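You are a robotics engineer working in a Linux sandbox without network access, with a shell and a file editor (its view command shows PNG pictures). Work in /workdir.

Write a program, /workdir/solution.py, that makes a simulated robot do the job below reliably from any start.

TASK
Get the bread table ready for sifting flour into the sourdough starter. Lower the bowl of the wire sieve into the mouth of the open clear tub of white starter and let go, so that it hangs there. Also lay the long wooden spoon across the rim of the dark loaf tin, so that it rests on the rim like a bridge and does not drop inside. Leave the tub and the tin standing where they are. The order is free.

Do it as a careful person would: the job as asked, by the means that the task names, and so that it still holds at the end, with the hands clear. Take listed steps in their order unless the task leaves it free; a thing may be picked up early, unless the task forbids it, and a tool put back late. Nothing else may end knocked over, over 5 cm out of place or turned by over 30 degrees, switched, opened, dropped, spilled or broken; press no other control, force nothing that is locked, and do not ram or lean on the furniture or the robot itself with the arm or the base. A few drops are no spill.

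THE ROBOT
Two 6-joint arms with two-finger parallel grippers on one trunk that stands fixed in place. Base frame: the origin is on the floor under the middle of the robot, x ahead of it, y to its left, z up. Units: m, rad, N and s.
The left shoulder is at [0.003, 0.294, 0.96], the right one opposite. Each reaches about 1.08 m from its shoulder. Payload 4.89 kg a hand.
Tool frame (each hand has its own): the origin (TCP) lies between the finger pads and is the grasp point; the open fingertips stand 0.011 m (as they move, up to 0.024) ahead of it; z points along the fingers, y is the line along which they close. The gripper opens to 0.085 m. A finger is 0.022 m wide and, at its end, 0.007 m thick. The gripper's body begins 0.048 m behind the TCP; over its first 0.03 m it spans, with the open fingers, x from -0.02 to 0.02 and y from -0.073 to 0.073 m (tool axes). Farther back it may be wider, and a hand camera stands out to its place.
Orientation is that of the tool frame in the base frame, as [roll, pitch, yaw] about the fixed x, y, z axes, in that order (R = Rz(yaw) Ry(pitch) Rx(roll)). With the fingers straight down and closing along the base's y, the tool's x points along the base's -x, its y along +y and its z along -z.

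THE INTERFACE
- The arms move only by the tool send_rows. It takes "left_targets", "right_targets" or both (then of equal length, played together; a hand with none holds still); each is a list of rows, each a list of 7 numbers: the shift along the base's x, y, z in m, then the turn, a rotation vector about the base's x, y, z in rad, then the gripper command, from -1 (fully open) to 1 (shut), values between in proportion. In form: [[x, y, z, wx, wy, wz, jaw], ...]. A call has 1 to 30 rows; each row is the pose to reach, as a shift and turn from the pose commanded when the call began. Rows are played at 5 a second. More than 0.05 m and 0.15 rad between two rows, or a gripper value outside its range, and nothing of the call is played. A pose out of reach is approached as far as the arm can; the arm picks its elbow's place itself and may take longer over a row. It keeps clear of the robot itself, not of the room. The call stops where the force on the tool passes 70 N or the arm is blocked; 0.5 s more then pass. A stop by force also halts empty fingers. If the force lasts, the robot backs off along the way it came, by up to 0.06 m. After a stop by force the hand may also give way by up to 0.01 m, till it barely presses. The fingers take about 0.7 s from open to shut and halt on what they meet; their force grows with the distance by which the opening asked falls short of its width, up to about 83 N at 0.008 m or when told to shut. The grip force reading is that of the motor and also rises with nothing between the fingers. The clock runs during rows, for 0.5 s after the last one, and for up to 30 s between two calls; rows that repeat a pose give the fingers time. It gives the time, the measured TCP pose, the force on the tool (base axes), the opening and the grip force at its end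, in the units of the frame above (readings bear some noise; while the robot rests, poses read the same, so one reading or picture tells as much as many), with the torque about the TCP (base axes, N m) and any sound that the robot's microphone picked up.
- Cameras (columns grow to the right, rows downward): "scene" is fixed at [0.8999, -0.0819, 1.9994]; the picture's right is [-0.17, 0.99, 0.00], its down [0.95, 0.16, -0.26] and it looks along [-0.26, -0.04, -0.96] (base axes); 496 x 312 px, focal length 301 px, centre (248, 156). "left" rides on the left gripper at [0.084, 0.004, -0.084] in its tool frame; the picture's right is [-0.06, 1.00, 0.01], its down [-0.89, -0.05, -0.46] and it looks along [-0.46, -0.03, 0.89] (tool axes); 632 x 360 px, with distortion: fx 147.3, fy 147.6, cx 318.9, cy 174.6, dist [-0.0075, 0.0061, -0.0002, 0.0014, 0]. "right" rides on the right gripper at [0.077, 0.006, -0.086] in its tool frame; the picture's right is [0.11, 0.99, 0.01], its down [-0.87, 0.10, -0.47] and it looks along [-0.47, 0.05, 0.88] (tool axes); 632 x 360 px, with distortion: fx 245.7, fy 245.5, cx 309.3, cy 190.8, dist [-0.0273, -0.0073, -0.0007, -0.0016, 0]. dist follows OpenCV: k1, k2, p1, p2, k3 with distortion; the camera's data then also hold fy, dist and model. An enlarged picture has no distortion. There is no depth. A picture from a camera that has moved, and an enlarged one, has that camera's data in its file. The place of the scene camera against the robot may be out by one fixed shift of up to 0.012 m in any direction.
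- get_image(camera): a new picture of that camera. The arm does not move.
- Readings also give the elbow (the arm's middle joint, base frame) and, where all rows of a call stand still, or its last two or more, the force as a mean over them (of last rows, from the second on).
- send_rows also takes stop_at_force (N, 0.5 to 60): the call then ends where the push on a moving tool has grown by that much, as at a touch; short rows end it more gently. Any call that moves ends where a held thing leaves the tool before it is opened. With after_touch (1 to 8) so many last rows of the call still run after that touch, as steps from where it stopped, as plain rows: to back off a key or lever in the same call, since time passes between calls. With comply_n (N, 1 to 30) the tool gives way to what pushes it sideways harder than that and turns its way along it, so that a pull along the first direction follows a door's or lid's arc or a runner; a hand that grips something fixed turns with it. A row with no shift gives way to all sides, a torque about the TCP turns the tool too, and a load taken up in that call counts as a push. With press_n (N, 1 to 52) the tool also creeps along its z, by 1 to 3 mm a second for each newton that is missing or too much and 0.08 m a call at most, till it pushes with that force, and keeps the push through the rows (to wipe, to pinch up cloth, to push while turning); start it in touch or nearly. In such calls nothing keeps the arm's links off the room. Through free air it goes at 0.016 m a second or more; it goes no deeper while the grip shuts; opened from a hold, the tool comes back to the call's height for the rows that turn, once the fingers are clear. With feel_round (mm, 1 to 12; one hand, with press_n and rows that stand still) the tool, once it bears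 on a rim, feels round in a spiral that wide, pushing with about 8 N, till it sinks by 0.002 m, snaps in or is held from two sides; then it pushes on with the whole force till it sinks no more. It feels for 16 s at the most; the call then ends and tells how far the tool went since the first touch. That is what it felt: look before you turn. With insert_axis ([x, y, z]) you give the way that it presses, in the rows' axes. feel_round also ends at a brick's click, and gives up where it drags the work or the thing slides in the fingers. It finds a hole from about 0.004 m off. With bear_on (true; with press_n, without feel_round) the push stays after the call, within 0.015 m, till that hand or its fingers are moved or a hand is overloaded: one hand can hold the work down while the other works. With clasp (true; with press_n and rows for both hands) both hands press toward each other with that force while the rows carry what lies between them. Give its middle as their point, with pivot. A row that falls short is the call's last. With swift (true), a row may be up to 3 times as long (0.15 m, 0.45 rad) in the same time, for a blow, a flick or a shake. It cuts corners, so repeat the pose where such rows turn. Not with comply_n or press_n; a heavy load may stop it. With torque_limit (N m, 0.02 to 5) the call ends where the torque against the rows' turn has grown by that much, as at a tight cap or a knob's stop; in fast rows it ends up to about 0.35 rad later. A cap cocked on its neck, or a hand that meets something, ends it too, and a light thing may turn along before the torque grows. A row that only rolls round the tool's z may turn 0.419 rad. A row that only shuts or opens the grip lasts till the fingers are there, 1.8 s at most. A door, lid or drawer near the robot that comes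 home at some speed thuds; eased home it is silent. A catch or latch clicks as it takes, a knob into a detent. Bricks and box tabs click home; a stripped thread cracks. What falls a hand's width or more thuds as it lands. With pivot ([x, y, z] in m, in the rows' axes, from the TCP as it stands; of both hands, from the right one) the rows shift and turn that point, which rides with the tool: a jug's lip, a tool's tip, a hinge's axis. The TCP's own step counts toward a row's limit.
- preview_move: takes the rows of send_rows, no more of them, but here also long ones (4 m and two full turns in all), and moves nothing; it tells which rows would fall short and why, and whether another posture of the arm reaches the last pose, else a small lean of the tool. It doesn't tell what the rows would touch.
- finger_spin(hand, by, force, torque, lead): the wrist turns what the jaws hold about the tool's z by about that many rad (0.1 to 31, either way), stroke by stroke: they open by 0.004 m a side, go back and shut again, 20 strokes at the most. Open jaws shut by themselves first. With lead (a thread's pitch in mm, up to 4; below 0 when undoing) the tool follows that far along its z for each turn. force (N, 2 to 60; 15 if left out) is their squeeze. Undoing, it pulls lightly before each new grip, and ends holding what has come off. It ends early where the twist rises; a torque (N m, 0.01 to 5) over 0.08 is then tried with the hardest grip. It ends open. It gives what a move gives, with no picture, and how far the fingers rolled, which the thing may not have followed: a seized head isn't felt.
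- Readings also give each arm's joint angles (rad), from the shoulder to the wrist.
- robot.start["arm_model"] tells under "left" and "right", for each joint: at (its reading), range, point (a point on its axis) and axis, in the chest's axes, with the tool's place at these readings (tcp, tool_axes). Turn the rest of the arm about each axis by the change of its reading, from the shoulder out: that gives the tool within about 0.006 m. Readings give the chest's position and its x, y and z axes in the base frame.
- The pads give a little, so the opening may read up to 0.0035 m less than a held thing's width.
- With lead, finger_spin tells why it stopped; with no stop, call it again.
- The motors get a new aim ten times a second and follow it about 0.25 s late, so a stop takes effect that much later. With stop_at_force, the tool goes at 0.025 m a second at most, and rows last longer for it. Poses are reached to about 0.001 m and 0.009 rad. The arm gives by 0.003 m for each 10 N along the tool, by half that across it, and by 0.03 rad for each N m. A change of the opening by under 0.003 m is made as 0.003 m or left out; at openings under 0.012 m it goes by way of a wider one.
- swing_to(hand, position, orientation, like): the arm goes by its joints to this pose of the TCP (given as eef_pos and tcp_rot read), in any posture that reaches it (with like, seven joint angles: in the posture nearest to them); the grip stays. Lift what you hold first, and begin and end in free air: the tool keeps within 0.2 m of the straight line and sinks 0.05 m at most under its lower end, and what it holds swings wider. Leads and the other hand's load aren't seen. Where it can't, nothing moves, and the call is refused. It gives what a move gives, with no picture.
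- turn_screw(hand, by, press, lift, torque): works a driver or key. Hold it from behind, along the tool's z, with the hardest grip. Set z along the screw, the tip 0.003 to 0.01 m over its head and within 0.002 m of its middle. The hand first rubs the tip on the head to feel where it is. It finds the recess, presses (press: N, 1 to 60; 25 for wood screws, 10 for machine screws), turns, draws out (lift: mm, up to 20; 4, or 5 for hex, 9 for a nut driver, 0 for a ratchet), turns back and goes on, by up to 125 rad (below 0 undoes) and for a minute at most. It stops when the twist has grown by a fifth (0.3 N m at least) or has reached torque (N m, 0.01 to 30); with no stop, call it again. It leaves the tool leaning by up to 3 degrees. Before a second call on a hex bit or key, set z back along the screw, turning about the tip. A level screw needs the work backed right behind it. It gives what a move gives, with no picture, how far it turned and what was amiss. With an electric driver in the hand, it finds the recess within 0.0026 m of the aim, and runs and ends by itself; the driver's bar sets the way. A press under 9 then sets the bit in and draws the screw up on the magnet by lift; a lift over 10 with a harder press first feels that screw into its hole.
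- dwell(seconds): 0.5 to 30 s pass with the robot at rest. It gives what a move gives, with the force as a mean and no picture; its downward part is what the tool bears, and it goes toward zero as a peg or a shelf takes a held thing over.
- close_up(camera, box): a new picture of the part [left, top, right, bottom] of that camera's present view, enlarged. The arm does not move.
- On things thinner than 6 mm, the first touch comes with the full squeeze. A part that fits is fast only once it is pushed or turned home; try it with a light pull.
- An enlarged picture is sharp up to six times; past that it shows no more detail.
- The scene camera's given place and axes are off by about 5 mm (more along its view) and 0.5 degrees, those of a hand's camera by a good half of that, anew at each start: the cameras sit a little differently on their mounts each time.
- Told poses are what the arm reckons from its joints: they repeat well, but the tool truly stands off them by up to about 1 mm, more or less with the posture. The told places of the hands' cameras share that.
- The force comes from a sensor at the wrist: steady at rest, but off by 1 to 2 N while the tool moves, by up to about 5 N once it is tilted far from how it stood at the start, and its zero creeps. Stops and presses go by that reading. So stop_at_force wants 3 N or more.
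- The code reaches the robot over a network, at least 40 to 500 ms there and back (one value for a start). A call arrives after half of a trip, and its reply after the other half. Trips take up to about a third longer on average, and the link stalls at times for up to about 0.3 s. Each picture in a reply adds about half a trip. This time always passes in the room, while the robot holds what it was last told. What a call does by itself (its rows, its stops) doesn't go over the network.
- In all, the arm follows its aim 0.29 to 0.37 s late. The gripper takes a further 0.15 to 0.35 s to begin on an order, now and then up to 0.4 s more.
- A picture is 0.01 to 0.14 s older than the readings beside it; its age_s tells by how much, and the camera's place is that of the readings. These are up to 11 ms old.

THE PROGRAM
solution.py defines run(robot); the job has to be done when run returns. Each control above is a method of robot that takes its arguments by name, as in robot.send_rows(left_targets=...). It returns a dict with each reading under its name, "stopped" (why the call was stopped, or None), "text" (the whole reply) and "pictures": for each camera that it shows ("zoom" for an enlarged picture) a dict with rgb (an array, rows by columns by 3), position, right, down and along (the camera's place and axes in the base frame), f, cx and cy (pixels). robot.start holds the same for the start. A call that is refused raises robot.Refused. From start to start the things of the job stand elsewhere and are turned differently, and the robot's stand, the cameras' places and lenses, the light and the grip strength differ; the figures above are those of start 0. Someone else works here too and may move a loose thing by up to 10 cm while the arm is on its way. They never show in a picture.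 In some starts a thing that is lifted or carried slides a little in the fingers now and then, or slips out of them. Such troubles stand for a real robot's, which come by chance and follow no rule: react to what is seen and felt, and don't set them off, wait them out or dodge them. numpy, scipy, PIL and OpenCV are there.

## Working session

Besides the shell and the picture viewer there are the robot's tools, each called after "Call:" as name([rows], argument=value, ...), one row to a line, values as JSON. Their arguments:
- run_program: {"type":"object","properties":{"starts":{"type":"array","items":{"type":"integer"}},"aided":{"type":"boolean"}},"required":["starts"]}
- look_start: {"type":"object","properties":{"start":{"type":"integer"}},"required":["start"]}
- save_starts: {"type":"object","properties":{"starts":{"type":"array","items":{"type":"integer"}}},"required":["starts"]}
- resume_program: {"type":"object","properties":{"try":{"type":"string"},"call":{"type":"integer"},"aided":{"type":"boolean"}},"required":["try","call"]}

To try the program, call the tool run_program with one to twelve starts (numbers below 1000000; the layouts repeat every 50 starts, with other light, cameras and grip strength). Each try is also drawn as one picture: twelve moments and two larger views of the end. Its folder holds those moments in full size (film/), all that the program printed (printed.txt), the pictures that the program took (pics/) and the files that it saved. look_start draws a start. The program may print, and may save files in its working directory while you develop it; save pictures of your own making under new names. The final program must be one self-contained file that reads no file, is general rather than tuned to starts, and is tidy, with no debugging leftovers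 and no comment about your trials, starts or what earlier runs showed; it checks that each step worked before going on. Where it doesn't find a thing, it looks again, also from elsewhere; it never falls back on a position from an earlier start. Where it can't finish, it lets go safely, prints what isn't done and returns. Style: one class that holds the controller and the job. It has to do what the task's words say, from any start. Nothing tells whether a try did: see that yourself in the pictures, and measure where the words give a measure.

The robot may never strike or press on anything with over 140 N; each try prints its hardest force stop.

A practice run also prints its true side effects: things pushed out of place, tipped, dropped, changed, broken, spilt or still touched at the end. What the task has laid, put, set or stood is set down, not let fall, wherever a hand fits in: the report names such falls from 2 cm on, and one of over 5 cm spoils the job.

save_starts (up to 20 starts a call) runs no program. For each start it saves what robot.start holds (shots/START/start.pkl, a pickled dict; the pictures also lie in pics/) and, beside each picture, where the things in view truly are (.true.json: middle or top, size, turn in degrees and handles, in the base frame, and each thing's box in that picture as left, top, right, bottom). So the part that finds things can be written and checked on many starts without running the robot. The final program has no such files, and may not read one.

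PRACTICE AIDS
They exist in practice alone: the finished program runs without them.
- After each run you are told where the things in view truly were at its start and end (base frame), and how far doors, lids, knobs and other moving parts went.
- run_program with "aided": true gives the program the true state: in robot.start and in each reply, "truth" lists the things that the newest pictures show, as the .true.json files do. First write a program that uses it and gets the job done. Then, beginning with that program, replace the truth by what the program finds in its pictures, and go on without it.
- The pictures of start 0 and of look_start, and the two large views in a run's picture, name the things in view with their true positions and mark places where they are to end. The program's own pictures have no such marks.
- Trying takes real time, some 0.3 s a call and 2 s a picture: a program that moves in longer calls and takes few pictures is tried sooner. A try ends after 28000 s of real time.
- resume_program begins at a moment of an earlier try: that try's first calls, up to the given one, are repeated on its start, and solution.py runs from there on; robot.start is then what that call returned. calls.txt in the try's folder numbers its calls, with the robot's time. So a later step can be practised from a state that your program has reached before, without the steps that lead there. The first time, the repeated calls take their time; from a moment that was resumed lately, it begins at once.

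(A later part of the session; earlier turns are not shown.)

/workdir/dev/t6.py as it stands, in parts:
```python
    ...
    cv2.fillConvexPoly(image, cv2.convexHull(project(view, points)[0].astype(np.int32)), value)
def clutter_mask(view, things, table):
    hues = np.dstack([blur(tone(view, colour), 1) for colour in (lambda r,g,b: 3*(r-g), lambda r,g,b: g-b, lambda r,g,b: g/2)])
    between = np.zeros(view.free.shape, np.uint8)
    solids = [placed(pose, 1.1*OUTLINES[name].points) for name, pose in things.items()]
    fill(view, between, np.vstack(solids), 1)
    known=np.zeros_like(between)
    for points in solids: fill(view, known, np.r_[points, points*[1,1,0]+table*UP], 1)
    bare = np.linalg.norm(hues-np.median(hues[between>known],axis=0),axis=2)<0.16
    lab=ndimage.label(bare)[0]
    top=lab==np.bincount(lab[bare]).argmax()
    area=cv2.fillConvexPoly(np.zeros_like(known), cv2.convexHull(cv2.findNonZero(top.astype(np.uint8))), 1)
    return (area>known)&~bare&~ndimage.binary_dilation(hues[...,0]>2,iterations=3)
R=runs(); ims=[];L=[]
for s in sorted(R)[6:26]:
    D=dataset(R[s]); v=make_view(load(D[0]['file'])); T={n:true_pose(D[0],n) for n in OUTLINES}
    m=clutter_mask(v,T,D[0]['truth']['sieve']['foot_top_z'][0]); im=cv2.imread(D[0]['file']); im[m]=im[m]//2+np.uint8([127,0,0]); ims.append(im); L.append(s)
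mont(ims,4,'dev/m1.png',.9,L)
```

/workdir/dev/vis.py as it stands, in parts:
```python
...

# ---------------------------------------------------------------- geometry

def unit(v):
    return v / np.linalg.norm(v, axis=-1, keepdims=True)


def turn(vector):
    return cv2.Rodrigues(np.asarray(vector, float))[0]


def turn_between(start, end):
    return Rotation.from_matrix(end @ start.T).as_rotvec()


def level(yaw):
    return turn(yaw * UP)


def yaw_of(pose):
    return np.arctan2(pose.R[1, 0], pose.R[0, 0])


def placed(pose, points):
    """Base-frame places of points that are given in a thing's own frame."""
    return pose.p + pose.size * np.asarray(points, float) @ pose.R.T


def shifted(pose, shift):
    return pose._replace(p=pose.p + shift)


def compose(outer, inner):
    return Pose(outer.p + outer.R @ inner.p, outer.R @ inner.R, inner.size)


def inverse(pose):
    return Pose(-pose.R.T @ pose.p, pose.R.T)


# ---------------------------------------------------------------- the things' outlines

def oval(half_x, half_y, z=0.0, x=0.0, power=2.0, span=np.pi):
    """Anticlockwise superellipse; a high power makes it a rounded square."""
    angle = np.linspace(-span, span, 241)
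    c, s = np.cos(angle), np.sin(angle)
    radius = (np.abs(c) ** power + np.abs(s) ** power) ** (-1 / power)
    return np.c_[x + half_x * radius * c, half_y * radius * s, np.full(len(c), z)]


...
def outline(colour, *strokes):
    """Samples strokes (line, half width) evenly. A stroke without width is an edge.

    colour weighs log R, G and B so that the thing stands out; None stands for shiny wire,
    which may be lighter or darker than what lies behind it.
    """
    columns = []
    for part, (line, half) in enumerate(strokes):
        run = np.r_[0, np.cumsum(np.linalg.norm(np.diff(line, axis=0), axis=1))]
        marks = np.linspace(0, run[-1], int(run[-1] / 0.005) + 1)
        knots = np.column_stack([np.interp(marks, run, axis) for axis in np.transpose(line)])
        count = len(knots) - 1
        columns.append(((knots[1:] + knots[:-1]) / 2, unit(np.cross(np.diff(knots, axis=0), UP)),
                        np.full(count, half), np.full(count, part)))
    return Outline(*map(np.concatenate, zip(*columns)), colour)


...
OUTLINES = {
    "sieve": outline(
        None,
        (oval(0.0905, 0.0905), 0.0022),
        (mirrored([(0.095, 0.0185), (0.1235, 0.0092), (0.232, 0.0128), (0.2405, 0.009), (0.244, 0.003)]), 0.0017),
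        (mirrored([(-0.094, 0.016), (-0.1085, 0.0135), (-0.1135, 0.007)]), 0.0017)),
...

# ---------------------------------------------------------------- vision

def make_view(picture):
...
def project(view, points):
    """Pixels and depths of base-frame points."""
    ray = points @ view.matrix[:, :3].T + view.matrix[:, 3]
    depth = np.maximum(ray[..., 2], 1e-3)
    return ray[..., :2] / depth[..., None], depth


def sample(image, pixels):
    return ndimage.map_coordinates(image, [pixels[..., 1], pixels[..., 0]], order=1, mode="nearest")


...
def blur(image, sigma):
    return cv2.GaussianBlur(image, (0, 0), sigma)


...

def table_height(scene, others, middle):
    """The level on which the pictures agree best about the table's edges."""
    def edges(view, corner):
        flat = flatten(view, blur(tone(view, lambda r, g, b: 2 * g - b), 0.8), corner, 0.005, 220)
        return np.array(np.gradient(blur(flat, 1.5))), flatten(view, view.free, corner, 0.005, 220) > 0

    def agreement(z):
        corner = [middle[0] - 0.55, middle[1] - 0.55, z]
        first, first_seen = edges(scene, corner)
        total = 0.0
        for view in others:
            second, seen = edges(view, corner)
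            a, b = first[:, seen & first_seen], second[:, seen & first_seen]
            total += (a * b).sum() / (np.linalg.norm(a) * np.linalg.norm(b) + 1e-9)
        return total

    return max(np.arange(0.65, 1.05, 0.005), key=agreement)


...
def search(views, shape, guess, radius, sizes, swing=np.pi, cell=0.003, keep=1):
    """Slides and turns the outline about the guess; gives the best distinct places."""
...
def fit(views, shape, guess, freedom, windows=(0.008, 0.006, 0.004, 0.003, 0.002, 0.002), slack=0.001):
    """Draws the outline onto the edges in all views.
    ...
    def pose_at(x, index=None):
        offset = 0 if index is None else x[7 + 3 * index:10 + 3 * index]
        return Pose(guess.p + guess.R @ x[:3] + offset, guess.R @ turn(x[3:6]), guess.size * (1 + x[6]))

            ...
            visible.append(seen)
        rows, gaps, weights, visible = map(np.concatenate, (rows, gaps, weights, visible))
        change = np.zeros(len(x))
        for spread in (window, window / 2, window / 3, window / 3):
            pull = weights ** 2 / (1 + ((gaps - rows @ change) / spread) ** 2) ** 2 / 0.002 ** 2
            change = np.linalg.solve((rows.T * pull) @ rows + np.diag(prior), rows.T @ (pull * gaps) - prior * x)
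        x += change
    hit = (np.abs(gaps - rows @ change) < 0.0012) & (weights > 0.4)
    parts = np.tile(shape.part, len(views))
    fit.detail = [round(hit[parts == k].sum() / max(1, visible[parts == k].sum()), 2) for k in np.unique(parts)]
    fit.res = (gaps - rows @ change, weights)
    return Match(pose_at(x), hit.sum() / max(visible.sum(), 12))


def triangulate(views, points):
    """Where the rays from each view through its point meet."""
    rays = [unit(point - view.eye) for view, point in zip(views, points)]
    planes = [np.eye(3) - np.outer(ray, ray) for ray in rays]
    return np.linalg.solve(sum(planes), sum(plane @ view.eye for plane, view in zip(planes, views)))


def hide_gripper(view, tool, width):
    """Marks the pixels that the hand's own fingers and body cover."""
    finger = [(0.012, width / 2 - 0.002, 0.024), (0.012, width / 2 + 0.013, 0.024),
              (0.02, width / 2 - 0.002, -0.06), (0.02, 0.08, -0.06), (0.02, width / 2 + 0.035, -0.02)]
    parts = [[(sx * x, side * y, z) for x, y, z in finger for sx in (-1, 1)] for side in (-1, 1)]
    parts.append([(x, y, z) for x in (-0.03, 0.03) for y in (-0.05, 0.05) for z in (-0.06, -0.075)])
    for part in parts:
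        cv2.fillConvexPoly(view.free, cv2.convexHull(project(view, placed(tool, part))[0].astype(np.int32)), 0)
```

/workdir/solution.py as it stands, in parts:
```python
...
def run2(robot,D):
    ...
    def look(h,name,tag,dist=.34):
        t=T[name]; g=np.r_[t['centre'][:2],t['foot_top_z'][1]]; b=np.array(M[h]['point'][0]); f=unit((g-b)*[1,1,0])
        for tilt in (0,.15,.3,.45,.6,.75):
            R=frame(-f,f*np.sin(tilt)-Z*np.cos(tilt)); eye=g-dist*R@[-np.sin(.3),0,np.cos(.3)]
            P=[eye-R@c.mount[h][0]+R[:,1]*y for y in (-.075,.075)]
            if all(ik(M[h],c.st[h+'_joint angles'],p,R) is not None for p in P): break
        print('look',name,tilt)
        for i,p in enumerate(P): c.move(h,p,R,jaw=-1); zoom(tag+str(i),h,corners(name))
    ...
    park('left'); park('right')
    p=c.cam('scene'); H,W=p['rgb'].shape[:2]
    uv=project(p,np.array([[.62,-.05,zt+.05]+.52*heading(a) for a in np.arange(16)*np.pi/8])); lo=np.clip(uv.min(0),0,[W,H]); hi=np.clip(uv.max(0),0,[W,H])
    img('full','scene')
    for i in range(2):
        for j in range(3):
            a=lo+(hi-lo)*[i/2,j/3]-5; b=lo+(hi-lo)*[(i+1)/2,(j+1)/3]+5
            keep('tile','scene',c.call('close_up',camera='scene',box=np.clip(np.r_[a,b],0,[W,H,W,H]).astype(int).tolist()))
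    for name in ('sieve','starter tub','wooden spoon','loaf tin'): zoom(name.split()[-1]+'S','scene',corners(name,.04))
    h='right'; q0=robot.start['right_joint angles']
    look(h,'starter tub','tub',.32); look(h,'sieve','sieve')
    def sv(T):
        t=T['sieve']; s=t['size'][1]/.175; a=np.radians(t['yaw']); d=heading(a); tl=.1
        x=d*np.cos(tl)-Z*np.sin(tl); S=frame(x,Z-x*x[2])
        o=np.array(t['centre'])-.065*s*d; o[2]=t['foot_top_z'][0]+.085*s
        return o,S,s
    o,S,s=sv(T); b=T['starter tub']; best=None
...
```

View /workdir/dev/m1.png

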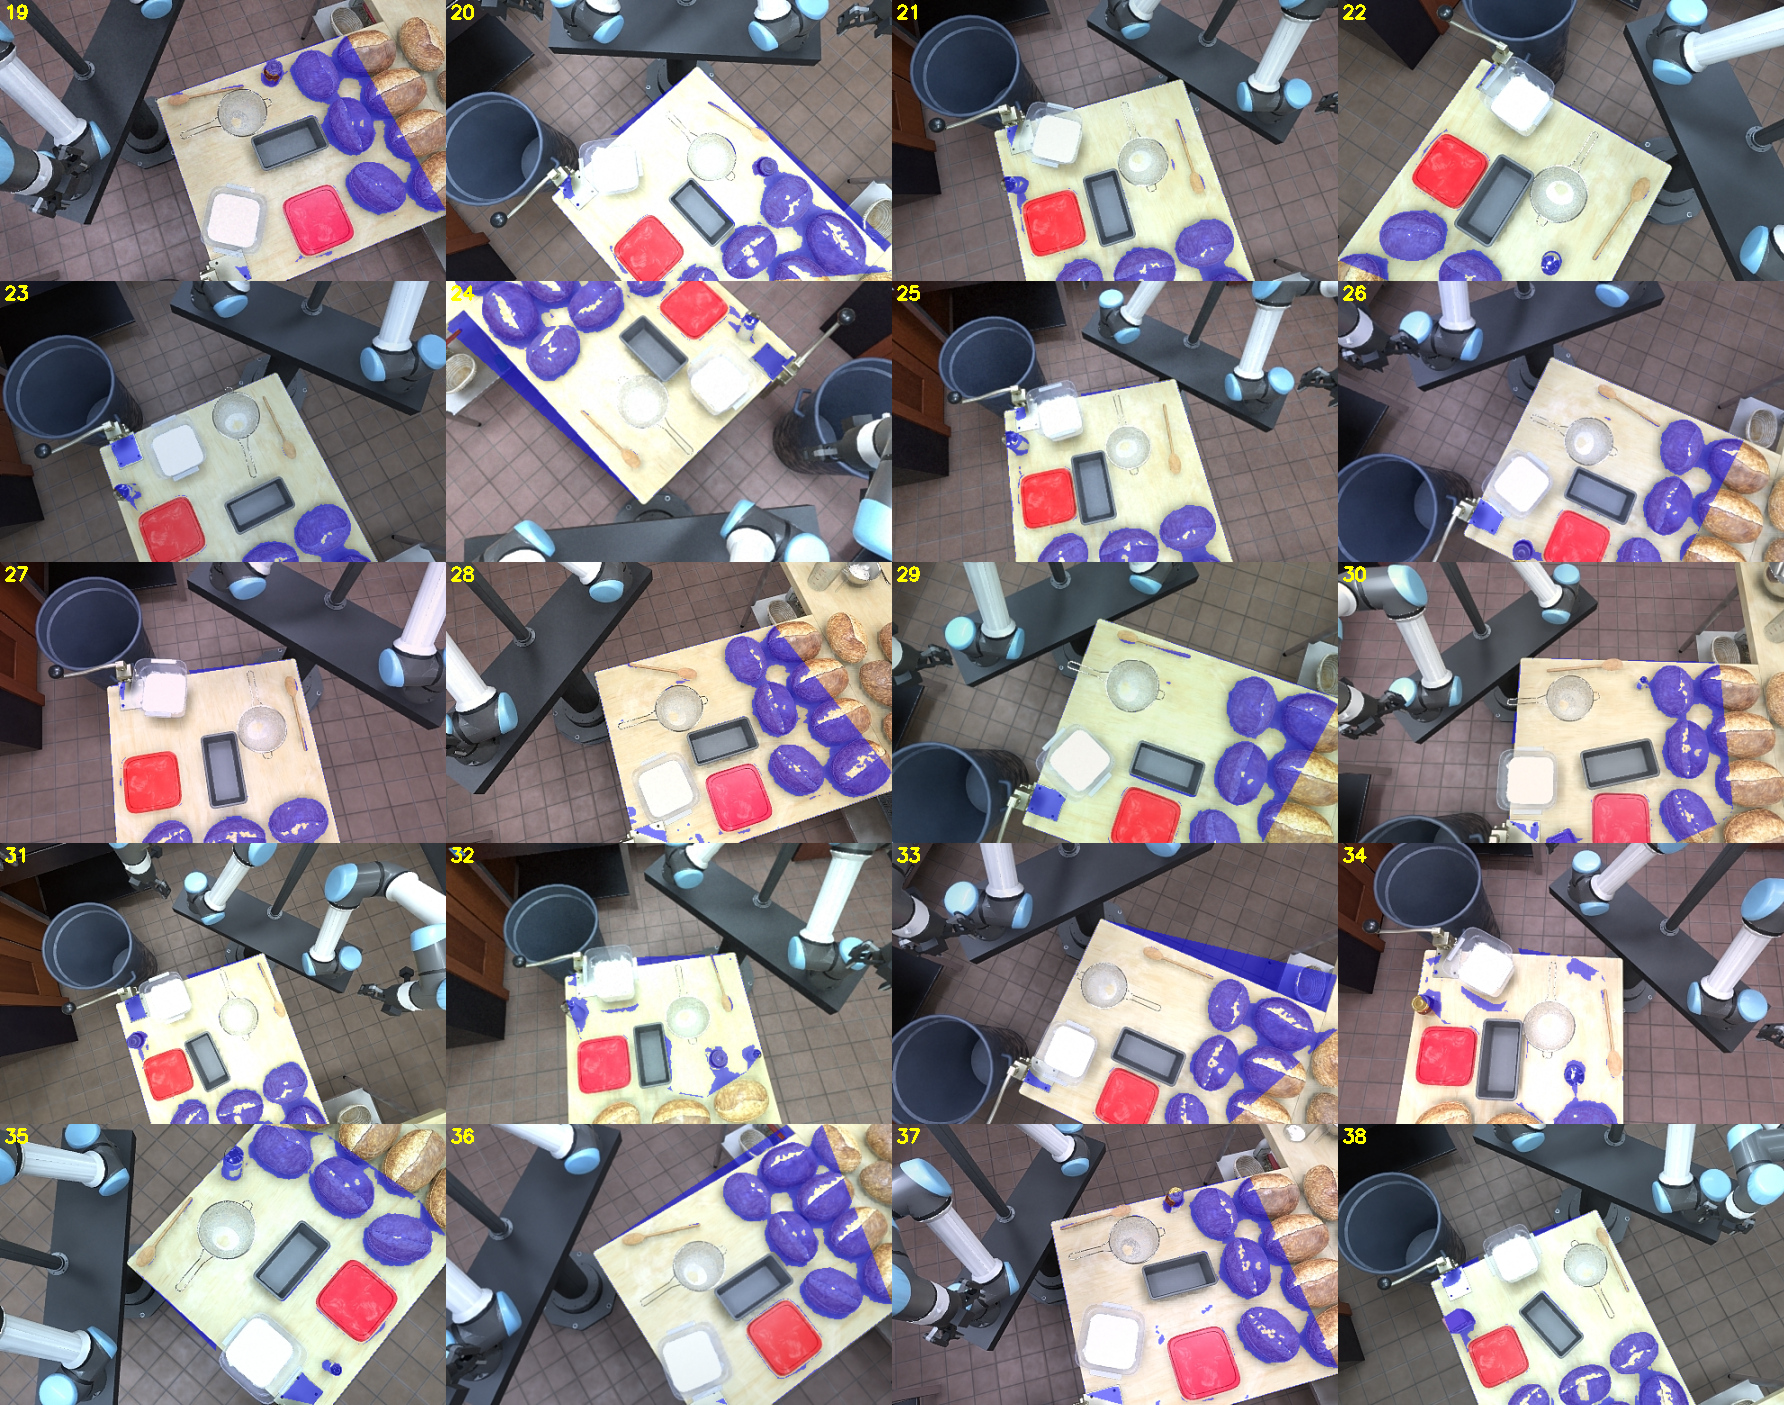

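```bash
cd /workdir && python3 - <<'E'
src=open('dev/vis.py').read()
geo=src[src.index('# ---------------------------------------------------------------- geometry'):src.index("# ---------------------------------------------------------------- the things' outlines")]
outl=src[src.index("# ---------------------------------------------------------------- the things' outlines"):src.index('# ---------------------------------------------------------------- vision')]
vis=src[src.index('# ---------------------------------------------------------------- vision'):]
outl=outl.replace("""    colour weighs log R, G and B so that the thing stands out; None stands for shiny wire,
    which may be lighter or darker than what lies behind it.""","""    colour turns log R, G and B into a tone in which the thing is light; None stands for shiny
    wire, which may be lighter or darker than what lies behind it.""")
a=vis.index('    parts = np.tile(shape.part'); b=vis.index('    return Match(pose_at(x)'); vis=vis[:a]+vis[b:]
outl=outl.replace("for part, (line, half) in enumerate(strokes):","for line, half in strokes:").replace("""        count = len(knots) - 1
        columns.append(((knots[1:] + knots[:-1]) / 2, unit(np.cross(np.diff(knots, axis=0), UP)),
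                        np.full(count, half), np.full(count, part)))""","""        normals = unit(np.cross(np.diff(knots, axis=0), UP))
        columns.append(((knots[1:] + knots[:-1]) / 2, normals, np.full(len(normals), half)))""")
head='''"""Hangs the sieve in the starter tub and lays the wooden spoon across the loaf tin.

Things are found by their outlines: roughly by the scene camera, then closely from two places by
a hand camera. Each way is first tried on the arm's model, and things are set down by touch.
"""
from collections import Counter, namedtuple
from contextlib import suppress
from itertools import product

import cv2
import numpy as np
from scipy import fft, ndimage
from scipy.spatial.transform import Rotation

Pose = namedtuple("Pose", "p R size", defaults=[1.0])  # place, axes, factor on the nominal size
View = namedtuple("View", "matrix eye f log free")  # pinhole picture; free marks usable pixels
Outline = namedtuple("Outline", "points normals half colour")
Match = namedtuple("Match", "pose share")  # share: how much of the visible outline was seen
Job = namedtuple("Job", "words thing holder hands grips opening widths belly seats")

UP = np.array([0.0, 0.0, 1.0])
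WORK_MIDDLE, WORK_RADIUS = (0.62, 0.0), 0.5  # the area in front of the robot that is searched
CRUISE = (0.27, 0.22, 0.17)  # heights over the table at which a hand and its load may cross it
HOVER = 0.08  # height over a grasp from which the hand goes straight down
FULLY_OPEN = 0.085
SEEN = 0.62  # share of an outline from which a thing counts as seen
ATTEMPTS = 6

# Balls (x, y, z, radius) in the tool frame that cover fingers, body, camera and wrist.
HAND_BALLS = np.array(
    [(0, side * y, z, radius) for side in (-1, 1)
     for y, z, radius in ((0.025, 0.012, 0.008), (0.032, -0.02, 0.015), (0.045, -0.06, 0.025))]
    + [(0, 0, -0.1, 0.045), (0.085, 0, -0.095, 0.035), (0, 0, -0.18, 0.06)])


'''
geo=geo.rstrip()+'''


def distance(a, b):
    return np.linalg.norm(a.p - b.p)


def angle_between(a, b):
    return np.linalg.norm(turn_between(a.R, b.R))


def unrolled(pose):
    """The pose, turned about its x axis until its y axis lies level."""
    return pose._replace(R=level(yaw_of(pose)) @ turn([0, -np.arcsin(pose.R[2, 0]), 0]))


def downward(yaw, lean=0.0):
    """Tool axes with the fingers down, leaning toward yaw; the camera is on the side away from it."""
    return level(yaw) @ turn([0, np.pi - lean, 0])


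def placed_balls(pose, balls):
    return np.c_[placed(pose, balls[:, :3]), balls[:, 3]]


def path(start, goal, pace=0.035, long_way=False):
    """Poses along a straight line; long_way takes the turn about the vertical the other way round."""
    _, _, z, w = Rotation.from_matrix(goal.R @ start.R.T).as_quat()
    spin = np.angle((w + 1j * z) ** 2)
    tilt = turn_between(start.R, level(-spin) @ goal.R)
    if long_way and abs(spin) > 0.1:
        spin -= np.copysign(2 * np.pi, spin)
    steps = 1 + int(max(distance(start, goal) / pace, (abs(spin) + np.linalg.norm(tilt)) / 0.13))
    return [Pose(start.p + t * (goal.p - start.p), level(t * spin) @ turn(t * tilt) @ start.R)
            for t in np.arange(1, steps + 1) / steps]


'''
geo=geo.replace('''def shifted(pose, shift):
    return pose._replace(p=pose.p + shift)
''','''def shifted(pose, shift):
    return pose._replace(p=pose.p + shift)


def raised(pose, height):
    return shifted(pose, height * UP)
''')
outl=outl.replace("the things' outlines","the things and the jobs").rstrip()+'''

# Heights of the origin over the table (the usual one first), and leeway in roll and pitch.
HEIGHTS = {"sieve": (0.082, 0.18, 0.01), "tub": (0.195,), "spoon": (0.007, 0.065), "tin": (0.069,)}
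TILTS = {"sieve": (0.1, 0.15), "tub": (0, 0), "spoon": (0, 0.1), "tin": (0, 0)}

# hands, grips: the choices of hand and of place along the handle, the better ones first.
# opening: of the fingers round the handle; widths: between which they stop on it.
# belly: how far the thing reaches below its origin.
# seats: where it may rest on the holder, as (shift along the holder's x, yaw, cost).
JOBS = (
    Job("the sieve hanging in the starter tub", "sieve", "tub", hands=("right", "left"),
        grips=(0.147, 0.175, 0.205), opening=0.054, widths=(0.015, 0.036), belly=0.088,
        seats=[(0, quarter * np.pi / 2, 0) for quarter in range(4)]),
    Job("the spoon lying across the loaf tin", "spoon", "tin", hands=("left", "right"),
        grips=(0.02, -0.01, 0.042, -0.04), opening=0.043, widths=(0.005, 0.018), belly=0.02,
        seats=[(shift, side * np.pi / 2 + skew, 20 * abs(shift) + 4 * abs(skew)) for shift, side, skew
               in product((0, -0.03, 0.03, -0.055, 0.055), (-1, 1), (0, -0.22, 0.22, -0.44, 0.44))]),
)


'''
vis=vis.replace("def table_height(scene, others, middle):","def table_height(scene, others):").replace("corner = [middle[0] - 0.55, middle[1] - 0.55, z]","corner = [WORK_MIDDLE[0] - 0.55, WORK_MIDDLE[1] - 0.55, z]")
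vis=vis.rstrip()+'\n'
a=vis.index('def hide_gripper')
vis=vis[:a]+'''def fit_thing(views, name, guess, growth=0.0):
    """Fits a thing's outline; where that fails, again from other tilts that the thing may have."""
    roll, pitch = TILTS[name]
    tilts = [(0, 0), (0, 2 * pitch), (0, -2 * pitch), (3 * roll, 0), (-3 * roll, 0)]
    matches = []
    for tilt in dict.fromkeys(tilts):
        matches.append(fit(views, OUTLINES[name], guess._replace(R=guess.R @ turn([*tilt, 0])),
                           [0.02, 0.02, 0.02, roll, pitch, 0.1, growth]))
        if matches[-1].share > 0.75:
            break
    return max(matches, key=lambda match: match.share)


def paint(mask, view, points, value):
    """Fills the pixels that the convex hull of the points covers."""
    cv2.fillConvexPoly(mask, cv2.convexHull(project(view, points)[0].astype(np.int32)), value)


'''+vis[a:].replace("cv2.fillConvexPoly(view.free, cv2.convexHull(project(view, placed(tool, part))[0].astype(np.int32)), 0)","paint(view.free, view, placed(tool, part), 0)")+'''

def clutter_mask(view, things, table):
    """Pixels (0 to 1) where something unknown stands on the table; the flat red lid doesn't count."""
    r, g, b = cv2.split(blur(view.log, 1))
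    hues = np.dstack([3 * (r - g), g - b, g / 2])
    known, among, top = np.zeros((3, *r.shape), np.uint8)
    outlines = [placed(pose, OUTLINES[name].points) for name, pose in things.items()]
    paint(among, view, np.vstack(outlines), 1)
    for points in outlines:
        paint(known, view, np.r_[points, points * [1, 1, 0] + table * UP], 1)
    unlike = np.linalg.norm(hues - np.median(hues[among > known], axis=0), axis=2)
    patches = ndimage.label(unlike < 0.35)[0]
    wood = patches == np.bincount(patches[patches > 0], minlength=1).argmax()
    cv2.fillConvexPoly(top, cv2.convexHull(cv2.findNonZero(wood.astype(np.uint8))), 1)
    harmless = ndimage.binary_dilation(known | (r - g > 0.7), iterations=3)
    return blur(((top > harmless) & (unlike > 0.22)).astype(np.float32), 3)


'''
rest='''# ---------------------------------------------------------------- the arms' model

def forward(arm, joints):
    """The tool's pose, and for each joint a point on its axis and that axis."""
    link, points, axes = Pose(arm["chest"], np.eye(3)), [], []
    for point, axis, angle in zip(arm["point"], arm["axis"], joints - arm["at"]):
        points.append(link.p + link.R @ point)
        axes.append(link.R @ axis)
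        bend = turn(angle * axis)
        link = compose(link, Pose(point - bend @ point, bend))
    return compose(link, Pose(arm["tcp"], arm["tool_axes"].T)), np.array(points), np.array(axes)


def solve(arm, joints, goal, spare):
    """Joint angles near the given ones that reach the goal with room to spare (rad), or None."""
    low, high = arm["range"].T
    for _ in range(25):
        tool, points, axes = forward(arm, joints)
        error = np.r_[goal.p - tool.p, turn_between(tool.R, goal.R)]
        if np.abs(error).max() < 1e-3:
            room = np.minimum(joints - low, high - joints)
            return joints if np.all(room >= spare * np.array([1, 1, 0, 1, 1, 1, 0.7])) else None
        jacobian = np.c_[np.cross(axes, tool.p - points), axes].T
        step = jacobian.T @ np.linalg.solve(jacobian @ jacobian.T + 1e-4 * np.eye(6), error)
        joints = joints + step * min(1, 0.4 / np.abs(step).max())
        joints = np.r_[np.clip(joints, low, high)[:-1], np.angle(np.exp(1j * joints[-1]))]
    return None


def arm_balls(arm, joints):
    """Balls that cover the upper arm, the forearm and the wrist."""
    _, points, axes = forward(arm, joints)
    shoulder, elbow = points[1], points[3]
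    beside_elbow = elbow + axes[1] * (axes[1] @ (shoulder - elbow))
    centres = np.r_[np.linspace(shoulder, beside_elbow, 7)[4:], np.linspace(elbow, points[4], 7), points[5:]]
    return np.c_[centres, np.full(len(centres), 0.06)]


def clearance(balls, poles):
    """The least gap between the balls and upright poles that end at the given points."""
    apart = balls[:, None, :3] - poles
    apart[..., 2] = np.maximum(apart[..., 2], 0)
    return (np.linalg.norm(apart, axis=2).min(axis=1) - balls[:, 3]).min()


# ---------------------------------------------------------------- controller and job

class BreadTable:
    """One hand works at a time. A step that didn't work raises RuntimeError and is tried anew."""

    def __init__(self, robot):
        self.robot = robot
        self.setbacks = (RuntimeError, robot.Refused)
        self.readings = dict(robot.start)
        self.arms = {hand: {key: np.array(value, float) for key, value in
                            [*robot.start["arm_model"][hand].items(), ("chest", robot.start["chest position"])]}
                     for hand in ("left", "right")}
        self.first_tools = {hand: self.tool(hand) for hand in self.arms}
        self.first_views = {camera: make_view(picture) for camera, picture in robot.start["pictures"].items()}
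        self.table = table_height(self.first_views["scene"], [self.first_views[hand] for hand in self.arms])
        self.hand = "right"
        self.opening = FULLY_OPEN
        self.things = {}  # where each thing was last seen
        self.measured = set()  # those that a hand camera has measured
        self.clutter = None
        self.failed = Counter()  # choices that were part of a plan that went wrong

    # ------------------------------------------------------------ moving

    def tool(self, hand=None):
        hand = hand or self.hand
        return Pose(np.array(self.readings[f"{hand}_eef_pos"]),
                    Rotation.from_euler("xyz", self.readings[f"{hand}_tcp_rot"]).as_matrix())

    def joints(self, hand):
        return np.array(self.readings[f"{hand}_joint angles"])

    def play(self, poses, **options):
        """Sends the poses as rows; gives the reason for a stop, or None."""
        for first in range(0, len(poses), 22):
            start, jaw = self.tool(), 1 - 2 * self.opening / FULLY_OPEN
            rows = [np.r_[pose.p - start.p, turn_between(start.R, pose.R), jaw].tolist()
                    for pose in poses[first:first + 22]]
            self.readings.update(self.robot.send_rows(**{f"{self.hand}_targets": rows}, **options))
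            if self.readings["stopped"]:
                return self.readings["stopped"]
        return None

    def follow(self, poses):
        stopped = self.play(poses)
        if stopped or distance(self.tool(), poses[-1]) > 0.01 or angle_between(self.tool(), poses[-1]) > 0.06:
            raise RuntimeError(stopped or f"the {self.hand} hand fell short of its goal")

    def move(self, goal):
        self.follow(path(self.tool(), goal))

    def feel(self, goal):
        """Goes slowly toward the goal until it touches; tells whether it did."""
        return bool(self.play(path(self.tool(), goal, pace=0.0035), stop_at_force=4))

    def grip(self, opening):
        self.opening = opening
        self.play([self.tool()])

    def holds(self, job):
        return self.opening == 0 and job.widths[0] < self.readings[f"{self.hand}_width"] < job.widths[1]

    def poles(self, without=None):
        """The tops of what has to be kept clear of: the things, and the front of the robot's trunk."""
        trunk = self.arms[self.hand]["chest"] + np.linspace([0.17, -0.55, 0], [0.17, 0.55, 0], 40)
        return np.vstack([trunk] + [placed(pose, OUTLINES[name].points[::3])
                                    for name, pose in self.things.items() if name != without])

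    def rehearse(self, hand, joints, poses, balls, poles, gap):
        """The joint angles after the poses, or None if the arm can't follow them and keep the gap."""
        arm = self.arms[hand]
        for pose in poses:
            joints = solve(arm, joints, pose, spare=0.12)
            if joints is None or clearance(np.r_[placed_balls(pose, balls), arm_balls(arm, joints)], poles) < gap:
                return None
        return joints

    def route(self, hand, joints, start, goal, balls, poles):
        """The legs of a free way up, across and down to the goal, or None."""
        for height, turning, long_way in product(CRUISE, ("along", "before", "after"), (False, True)):
            up, over = (raised(end, max(0, self.table + height - min(placed_balls(end, balls) @ [0, 0, 1, -1])))
                        for end in (start, goal))
            corner = {"along": up, "before": Pose(up.p, goal.R), "after": Pose(over.p, start.R)}[turning]
            stops, legs, posture = (start, up, corner, over, goal), [], joints
            for a, b, gap in zip(stops, stops[1:], (-np.inf, 0.025, 0.025, 0.005)):
                if posture is not None and (distance(a, b) > 1e-4 or angle_between(a, b) > 1e-3):
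                    legs.append(path(a, b, long_way=long_way))
                    posture = self.rehearse(hand, posture, legs[-1], balls, poles, gap)
            if posture is not None:
                return legs
        return None

    def travel(self, goal, balls=HAND_BALLS):
        legs = self.route(self.hand, self.joints(self.hand), self.tool(), goal, balls, self.poles())
        if legs is None:
            raise RuntimeError(f"the {self.hand} hand finds no free way")
        for leg in legs:
            self.follow(leg)

    def park(self):
        """Takes the hand aside, out of the scene camera's view and the other arm's way."""
        aside = Pose(np.array([0.3, self.arms[self.hand]["point"][0, 1], self.table + 0.42]), downward(0))
        if distance(self.tool(), aside) > 0.02:
            self.travel(aside)

    def use(self, hand):
        if hand != self.hand:
            self.park()
            self.hand = hand

    def reach(self, hand, poses):
        """The joint angles at the last pose if all are well within the arm's reach, or None."""
        joints = self.arms[hand]["at"]
        for pose in poses:
            joints = solve(self.arms[hand], joints, pose, spare=0.38)
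            if joints is None:
                break
        return joints

    # ------------------------------------------------------------ looking

    def close_ups(self, camera, points, tiles=(1, 1)):
        """Enlarged views that together show the points."""
        if camera in self.arms:
            points = placed(compose(self.first_tools[camera], inverse(self.tool(camera))), points)
        pixels = project(self.first_views[camera], points)[0]
        size = np.array(self.first_views[camera].free.shape[::-1])
        low, high = np.clip(pixels.min(0), 0, size - 30), np.clip(pixels.max(0), 30, size)
        views = []
        for tile in np.ndindex(tiles):
            box = np.clip(low + (high - low) / tiles * np.add(tile, [[0], [1]]) + [[-5], [5]], 0, size)
            reply = self.robot.close_up(camera=camera, box=box.astype(int).ravel().tolist())
            views.append(make_view(reply["pictures"]["zoom"]))
            if camera in self.arms:
                hide_gripper(views[-1], self.tool(camera), self.readings[f"{camera}_width"])
        return views

    def view_of(self, camera, name, pose, margin):
        points = placed(pose, OUTLINES[name].points)[:, None] + oval(margin, margin)[::30]
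        return self.close_ups(camera, points.reshape(-1, 3))[0]

    def overview(self, camera):
        points = np.r_[WORK_MIDDLE, self.table + 0.05] + oval(WORK_RADIUS + 0.05, WORK_RADIUS + 0.05)
        return self.close_ups(camera, points, (2, 3) if camera == "scene" else (1, 1))

    def view_from(self, hands, point, away):
        """Takes a hand camera to one of two places from which it sees the point; gives the other."""
        for farther, hand, lean in product((0, 0.08), hands, np.arange(0, 0.8, 0.15)):
            first = self.first_tools[hand]
            ahead = point - self.arms[hand]["point"][0]
            axes = downward(np.arctan2(ahead[1], ahead[0]), lean)
            sight = placed(inverse(first), self.first_views[hand].eye) + (away + farther) * unit([-0.31, 0, 1])
            one, other = (Pose(point - axes @ (sight + [0, side, 0]), axes) for side in (-0.075, 0.075))
            joints, poles = self.reach(hand, [other, one]), self.poles()
            if (joints is not None
                    and self.rehearse(hand, joints, [one] + path(one, other), HAND_BALLS, poles, 0.03) is not None
                    and self.route(hand, self.joints(hand), self.tool(hand), one, HAND_BALLS, poles) is not None):
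                self.use(hand)
                self.travel(one)
                return other
        raise RuntimeError("no hand reaches a place to look from")

    def spot(self, name, views):
        """Rough guesses at a thing's pose anywhere in the working area, the likeliest first."""
        for height in HEIGHTS[name]:
            middle = Pose(np.r_[WORK_MIDDLE, self.table + height], np.eye(3))
            for match in search(views, OUTLINES[name], middle, WORK_RADIUS, (0.89, 0.95, 1.02, 1.1),
                                cell=0.004, keep=2):
                yield match.pose

    def guesses(self, name, hands):
        """Where the thing was last seen, then where the scene camera sees it, then the hands from on high."""
        if name in self.things:
            yield self.things[name]
        self.park()
        yield from self.spot(name, self.overview("scene"))
        for hand in hands:
            self.view_from([hand], np.r_[WORK_MIDDLE, self.table] + [0, 0.15 if hand == "left" else -0.15, 0], 0.55)
            yield from self.spot(name, self.overview(hand))

    def measure(self, name, guess, hands):
        """Looks at the guessed place from two sides and fits the thing's outline there."""
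        shape = OUTLINES[name]
        other = self.view_from(hands, placed(guess, shape.points.mean(0) * [1, 1, 0]), 0.33)
        views = [self.view_of(self.hand, name, guess, 0.05)]
        self.move(other)
        views.append(self.view_of(self.hand, name, guess, 0.05))
        sizes = guess.size * np.linspace(0.84, 1.16, 9)
        rough = [search([view], shape, guess, 0.05, sizes, swing=0.25)[0].pose for view in views]
        place, eye = triangulate(views, [pose.p for pose in rough]), views[0].eye
        size = rough[0].size * np.linalg.norm(place - eye) / np.linalg.norm(rough[0].p - eye)
        return fit_thing(views, name, Pose(place, rough[0].R, size), growth=0.05)

    def locate(self, name, hands):
        for guess in self.guesses(name, hands):
            with suppress(RuntimeError):
                pose, share = self.measure(name, guess, hands)
                if share > SEEN and 0.78 < pose.size < 1.25:
                    self.things[name] = pose
                    self.measured.add(name)
                    return
        raise RuntimeError(f"the {name} is nowhere to be seen")

    def glance(self, camera, name, guess, radius):
        """Seeks a thing of known size near the guess in a single picture."""
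        views = [self.view_of(camera, name, guess, radius + 0.02)]
        return fit_thing(views, name, search(views, OUTLINES[name], guess, radius, [guess.size], swing=0.15)[0].pose)

    def confirm(self, name):
        """Tells whether the thing still lies before the hand, and corrects its pose."""
        pose, share = self.glance(self.hand, name, self.things[name], 0.015)
        if share > SEEN:
            self.things[name] = pose
        return share > SEEN

    def has_moved(self, name):
        """Tells whether a camera clearly sees the thing elsewhere than it stood."""
        for camera in (self.hand, "scene"):
            pose, share = self.glance(camera, name, self.things[name], 0.12)
            if share > 0.72:
                return np.linalg.norm((pose.p - self.things[name].p)[:2]) > 0.03
        return False

    # ------------------------------------------------------------ planning

    def seat(self, job, shift, yaw):
        """The thing's pose when it rests on the holder."""
        return compose(self.things[job.holder],
                       Pose(np.array([shift, 0, 0.006]), level(yaw), self.things[job.thing].size))

    def in_place(self, job):
        thing = self.things[job.thing]
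        return any(distance(thing, seat) < 0.03 and angle_between(thing, seat) < 0.22
                   for seat in (self.seat(job, shift, yaw) for shift, yaw, _ in job.seats))

    @staticmethod
    def balls_of(job, pose):
        """Balls that cover the job's thing at the pose."""
        points = OUTLINES[job.thing].points[::5]
        return placed_balls(pose, np.r_[np.c_[points, np.full(len(points), 0.005)], [[0, 0, 0, job.belly]]])

    def crowding(self, balls):
        """A cost for coming low where something unknown stands."""
        low = balls[balls[:, 2] - balls[:, 3] < self.table + 0.15, :3]
        return 12 * sample(self.clutter, project(self.first_views["scene"], low)[0]).max(initial=0)

    def choices(self, job):
        """All ways to take and to seat the thing, as (cost, grip, seat, the choices made)."""
        thing = unrolled(self.things[job.thing])
        later = [self.things[name].p[:2] for other in JOBS[JOBS.index(job) + 1:]
                 for name in (other.thing, other.holder) if name in self.things]
        grips = []
        for along, yaw, lean in product(job.grips, (0, np.pi), (0, -0.2, 0.2, -0.4, 0.4, -0.6, 0.6)):
            grip = Pose(np.array([along * thing.size, 0, 0.002]), downward(yaw, lean))
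            cost = 25 * abs(along - job.grips[0]) + 3 * abs(lean) + 0.5 * lean
            cost += self.crowding(placed_balls(compose(thing, grip), HAND_BALLS))
            grips.append((cost, grip, [("along", along), ("side", yaw), ("lean", lean)]))
        for shift, yaw, seat_cost in job.seats:
            seat = self.seat(job, shift, yaw)
            balls = self.balls_of(job, seat)
            in_the_way = sum(max(0, 0.25 - np.linalg.norm(balls[:, :2] - place, axis=1).min()) for place in later)
            seat_cost += self.crowding(balls) + 30 * in_the_way + 0.3 * angle_between(thing, seat)
            for cost, grip, made in grips:
                cost += seat_cost + self.crowding(placed_balls(compose(seat, grip), HAND_BALLS))
                yield cost, grip, seat, made + [("seat", shift, yaw)]

    def plan(self, job):
        """The cheapest hand, grip and seat for which every move is free and within reach."""
        thing, poles = self.things[job.thing], self.poles(without=job.thing)
        options = [(cost + 1.5 * rank + sum(self.failed[choice] for choice in [hand, *made]) / 2,
                    hand, grip, seat, [hand, *made])
                   for cost, grip, seat, made in self.choices(job) for rank, hand in enumerate(job.hands)]
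        for _, hand, grip, seat, made in sorted(options, key=lambda option: option[0]):
            grasp = compose(unrolled(thing), grip)
            hold = compose(inverse(grasp), thing)
            rest = compose(seat, inverse(hold))
            hover, over = raised(grasp, HOVER), raised(rest, job.belly + 0.07)
            if (min(clearance(placed_balls(pose, HAND_BALLS), poles) for pose in (grasp, rest)) < 0.005
                    or self.reach(hand, [over, rest]) is None):
                continue
            joints, laden = self.reach(hand, [hover, grasp]), np.r_[HAND_BALLS, self.balls_of(job, hold)]
            if (joints is not None
                    and self.route(hand, self.joints(hand), self.tool(hand), grasp, HAND_BALLS, poles)
                    and self.route(hand, joints, grasp, over, laden, poles)
                    and self.route(hand, joints, grasp, rest, HAND_BALLS, poles)):
                return hand, grip, seat, made
        raise RuntimeError(f"no hand can take the {job.thing} to the {job.holder}")

    # ------------------------------------------------------------ handling

    def straddle(self, job, grip):
        """Brings the open fingers round the handle; false if the thing has gone meanwhile."""
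        def grasp():
            return compose(unrolled(self.things[job.thing]), grip)

        self.travel(raised(grasp(), HOVER))
        self.grip(job.opening)
        if not self.confirm(job.thing):
            return False
        aim = grasp()
        self.move(raised(aim, 0.05))
        if self.feel(aim):
            self.move(raised(self.tool(), 0.0035))
        if not self.confirm(job.thing) or np.linalg.norm((grasp().p - aim.p)[:2]) > 0.015:
            return False
        if distance(self.tool(), aim) > 0.035:
            raise RuntimeError(f"something is in the way of the {job.thing}'s handle")
        return True

    def set_down(self, job, rest):
        """Lowers the held thing until it rests; where it catches too high, feels for a deeper place nearby."""
        self.move(raised(rest, job.belly + 0.02))
        touches = []
        for offset in ((0, 0), (1, 0), (-1, 0), (0, 1), (0, -1), None):
            aim = min(touches, key=lambda pose: pose.p[2], default=rest)
            aim = Pose(np.r_[aim.p[:2], rest.p[2]] + level(yaw_of(rest)) @ [*(offset or (0, 0)), 0] * 0.007, rest.R)
            if touches:
                self.move(raised(aim, touches[-1].p[2] - rest.p[2] + 0.025))
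            touched = self.feel(raised(aim, -0.03))
            touches.append(self.tool())
            if not touched or not self.holds(job):
                raise RuntimeError(f"the {job.thing} was not felt to rest on the {job.holder}")
            if self.tool().p[2] - rest.p[2] < (0.017 if offset else 0.035):
                return
        raise RuntimeError(f"the {job.thing} catches on something above the {job.holder}")

    def deliver(self, job, seat):
        """Shuts the fingers, carries the thing to its seat and lowers it there, or else puts it back."""
        self.grip(0)
        if not self.holds(job):
            raise RuntimeError(f"the fingers missed the {job.thing}'s handle")
        origin, thing = self.tool(), self.things.pop(job.thing)
        hold = compose(inverse(origin), thing)
        laden = np.r_[HAND_BALLS, self.balls_of(job, hold)]
        try:
            self.travel(raised(compose(seat, inverse(hold)), job.belly + 0.05), laden)
            if not self.holds(job):
                raise RuntimeError(f"the {job.thing} slipped out of the fingers")
            if self.has_moved(job.holder):
                self.measured.discard(job.holder)
                raise RuntimeError(f"the {job.holder} has been moved")
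            seen = self.glance(self.hand, job.thing, compose(self.tool(), hold), 0.025)
            if seen.share > SEEN:
                hold = compose(inverse(self.tool()), seen.pose)
            self.set_down(job, compose(seat, inverse(hold._replace(p=hold.p * [1, 0, 1]))))
            self.things[job.thing] = seat
        except self.setbacks:
            self.grip(0)
            if self.readings[f"{self.hand}_width"] > 0.002:
                with suppress(*self.setbacks):
                    self.travel(raised(origin, HOVER), laden)
                self.feel(raised(self.tool(), self.table - self.tool().p[2] - 0.02))
                self.things[job.thing] = thing
            raise

    def transfer(self, job):
        hand, grip, seat, made = self.plan(job)
        self.use(hand)
        try:
            if self.straddle(job, grip):
                self.deliver(job, seat)
        except self.setbacks:
            self.failed.update(made)
            raise
        finally:
            self.grip(job.opening)
            self.play(path(self.tool(), raised(self.tool(), 0.06)))
            self.opening = FULLY_OPEN

    def achieve(self, job):
        """Works at the job until the thing is seen in its place; tells whether it is."""
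        self.failed.clear()
        for attempt in range(ATTEMPTS + 1):
            try:
                if job.holder not in self.measured:
                    self.locate(job.holder, job.hands)
                self.locate(job.thing, job.hands)
                if self.in_place(job):
                    return True
                if self.things[job.thing].p[2] < self.table + job.belly - 0.06:
                    print(f"The {job.thing} lies upside down or off the table.")
                    return False
                if attempt < ATTEMPTS:
                    self.transfer(job)
            except self.setbacks as setback:
                print(f"Setback: {setback}")
        return False

    def lasts(self, job):
        """Tells whether the scene camera still sees the thing where it was left."""
        return self.glance("scene", job.thing, self.things[job.thing], 0.03).share > SEEN

    def survey(self):
        """Clears the scene camera's view and notes roughly where everything stands."""
        for self.hand in self.arms:
            self.park()
        views = self.overview("scene")
        self.things = {name: next(self.spot(name, views)) for name in OUTLINES}
        whole = make_view(self.robot.get_image(camera="scene")["pictures"]["scene"])
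        self.clutter = clutter_mask(whole, self.things, self.table)

    def run(self):
        done = []
        try:
            self.survey()
            done = [job for job in JOBS if self.achieve(job)]
            self.park()
            done = [job for job in done if self.lasts(job) or self.achieve(job)]
            self.park()
        except self.setbacks as setback:
            print(f"Stopped: {setback}")
        for job in JOBS:
            print(f"{'Done' if job in done else 'NOT done'}: {job.words}.")


def run(robot):
    BreadTable(robot).run()
'''
open('dev/main.py','w').write(head+geo+outl+vis+rest)
E
cat > dev/debug.py <<'E'


# ---- dev only
import builtins, time, traceback
cv2.setNumThreads(1)
np.set_printoptions(linewidth=200,suppress=True)
def print(*a):
    with open('log.txt','a') as f: builtins.print(*a,file=f)
NAMES={'sieve':'sieve','tub':'starter tub','spoon':'wooden spoon','tin':'loaf tin'}
TRUTH={}; CALLS=[0]; HOOKS=[]
class Spy:
    def __init__(s,r): s.r=r; s.start=r.start; s.Refused=r.Refused; TRUTH.update({t['name']:t for t in r.start.get('truth',[])})
    def __getattr__(s,n):
        def f(**k):
            CALLS[0]+=1; r=getattr(s.r,n)(**k); TRUTH.update({t['name']:t for t in r.get('truth') or []}); return r
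        return f
def true_pose(name):
    t=TRUTH[NAMES[name]]; R=level(np.radians(t['yaw'])); c=np.array(t['centre']); lo,hi=t['foot_top_z']
    if name=='sieve':
        k=t['size'][0]/.358; return Pose(np.r_[c[:2],lo+.085*k]-.064*k*R[:,0],R,k)
    if name=='tub': return Pose(np.r_[c[:2],hi],R,t['size'][0]/.215)
    if name=='tin': return Pose(np.r_[c[:2],hi],R,t['size'][0]/.248)
    k=t['size'][0]/.296; return Pose(np.r_[c[:2],c[2]-.001],R,k)
def show(name,m):
    e=Rotation.from_matrix(m.pose.R).as_euler('xyz',degrees=True).round().astype(int)
    o=f'{name} share {m.share:.2f} p {m.pose.p.round(3)} rpy {e} size {m.pose.size:.2f}'
    if NAMES[name] in TRUTH:
        T=true_pose(name); o+=f' ERR {(1000*(m.pose.p-T.p)).round().astype(int)} {100*(m.pose.size/T.size-1):.0f}%'
    return o
def wrap(n,fmt):
    old=getattr(BreadTable,n)
    def f(self,*a,**k):
        t=time.process_time(); r=old(self,*a,**k); print(f'[{CALLS[0]}] {n}',fmt(self,r,*a,**k),f'({time.process_time()-t:.0f}s)'); return r
    setattr(BreadTable,n,f)
wrap('measure',lambda s,r,name,*a:s.hand+' '+show(name,r))
wrap('glance',lambda s,r,cam,name,*a:cam+' '+show(name,r))
wrap('plan',lambda s,r,job:' '.join(str(x) if isinstance(x,str) else x[0]+str(np.round(x[1:],3)) for x in r[-1]))
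wrap('feel',lambda s,r,goal:f'{r} short {1000*(s.tool().p-goal.p)[2]:.0f}')
wrap('grip',lambda s,r,o:f'{o} -> {s.readings[s.hand+"_width"]} {s.readings[s.hand+"_grip_force"]}')
wrap('survey',lambda s,r:f'table {s.table:.3f} '+(f'err {1000*(s.table-TRUTH["loaf tin"]["foot_top_z"][0]):.0f} '+' '.join(f'{n} {1000*distance(p,true_pose(n)):.0f}' for n,p in s.things.items()) if TRUTH else ''))
def run(robot):
    t=time.process_time()
    try: b=BreadTable(Spy(robot)); b.run()
    except Exception: print(traceback.format_exc()); raise
    print('END calls',CALLS[0],'clock',b.readings['clock'],'cpu',round(time.process_time()-t))
    builtins.print(''.join(l for l in open('log.txt') if not l.startswith('[')).replace('\n',' | '))
E
cat dev/main.py dev/debug.py > solution.py && python3 -c "import solution" && wc -l dev/main.py
```

```text
889 dev/main.py
```

Call:
run_program(starts=[50,65], aided=true)

```text
start 50: the program ran to its end; ended at 129 s after 83 calls; force stops 0; side effects: none; picture: runs/011_start50/film.png
truly, at the start (base frame, m): sieve middle [0.663, 0.066, 0.937], turned 45.0 degrees; starter tub middle [0.68, -0.305, 0.989], turned -17.0 degrees; wooden spoon middle [0.44, 0.116, 0.896], turned -154.0 degrees; loaf tin middle [0.882, -0.012, 0.923], turned 45.0 degrees
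truly, at the end (base frame, m): sieve middle [0.745, -0.324, 1.065], turned -17.0 degrees; starter tub middle [0.68, -0.305, 0.989], turned -17.0 degrees; wooden spoon middle [0.892, -0.019, 0.964], turned -44.0 degrees; loaf tin middle [0.882, -0.012, 0.923], turned 45.0 degrees
truly, parts that move: can opener crank turns from 0 (shut) to 360 (open) degrees: 0 at the start, 0 to 0 on the way, 0 at the end; can opener post slides from 0 (shut) to 207 (open) mm: -0 at the start, -0 to -0 on the way, -0 at the end
Done: the sieve hanging in the starter tub. | Done: the spoon lying across the loaf tin. | END calls 83 clock 129.0 cpu 9 |

start 65: the program ran to its end; ended at 163 s after 96 calls; force stops 0; side effects: none; picture: runs/011_start65/film.png
truly, at the start (base frame, m): sieve middle [0.507, -0.044, 0.974], turned -141.0 degrees; starter tub middle [0.647, -0.348, 1.028], turned -34.0 degrees; wooden spoon middle [0.476, 0.153, 0.933], turned 27.0 degrees; loaf tin middle [0.764, -0.054, 0.959], turned -141.0 degrees
truly, at the end (base frame, m): sieve middle [0.589, -0.312, 1.107], turned 147.0 degrees; starter tub middle [0.647, -0.348, 1.028], turned -34.0 degrees; wooden spoon middle [0.78, -0.074, 1.001], turned 130.0 degrees; loaf tin middle [0.764, -0.054, 0.959], turned -141.0 degrees
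truly, parts that move: can opener crank turns from 0 (shut) to 360 (open) degrees: 0 at the start, 0 to 0 on the way, 0 at the end; can opener post slides from 0 (shut) to 213 (open) mm: -0 at the start, -0 to -0 on the way, -0 at the end
Done: the sieve hanging in the starter tub. | Done: the spoon lying across the loaf tin. | END calls 96 clock 162.2 cpu 10 |
```

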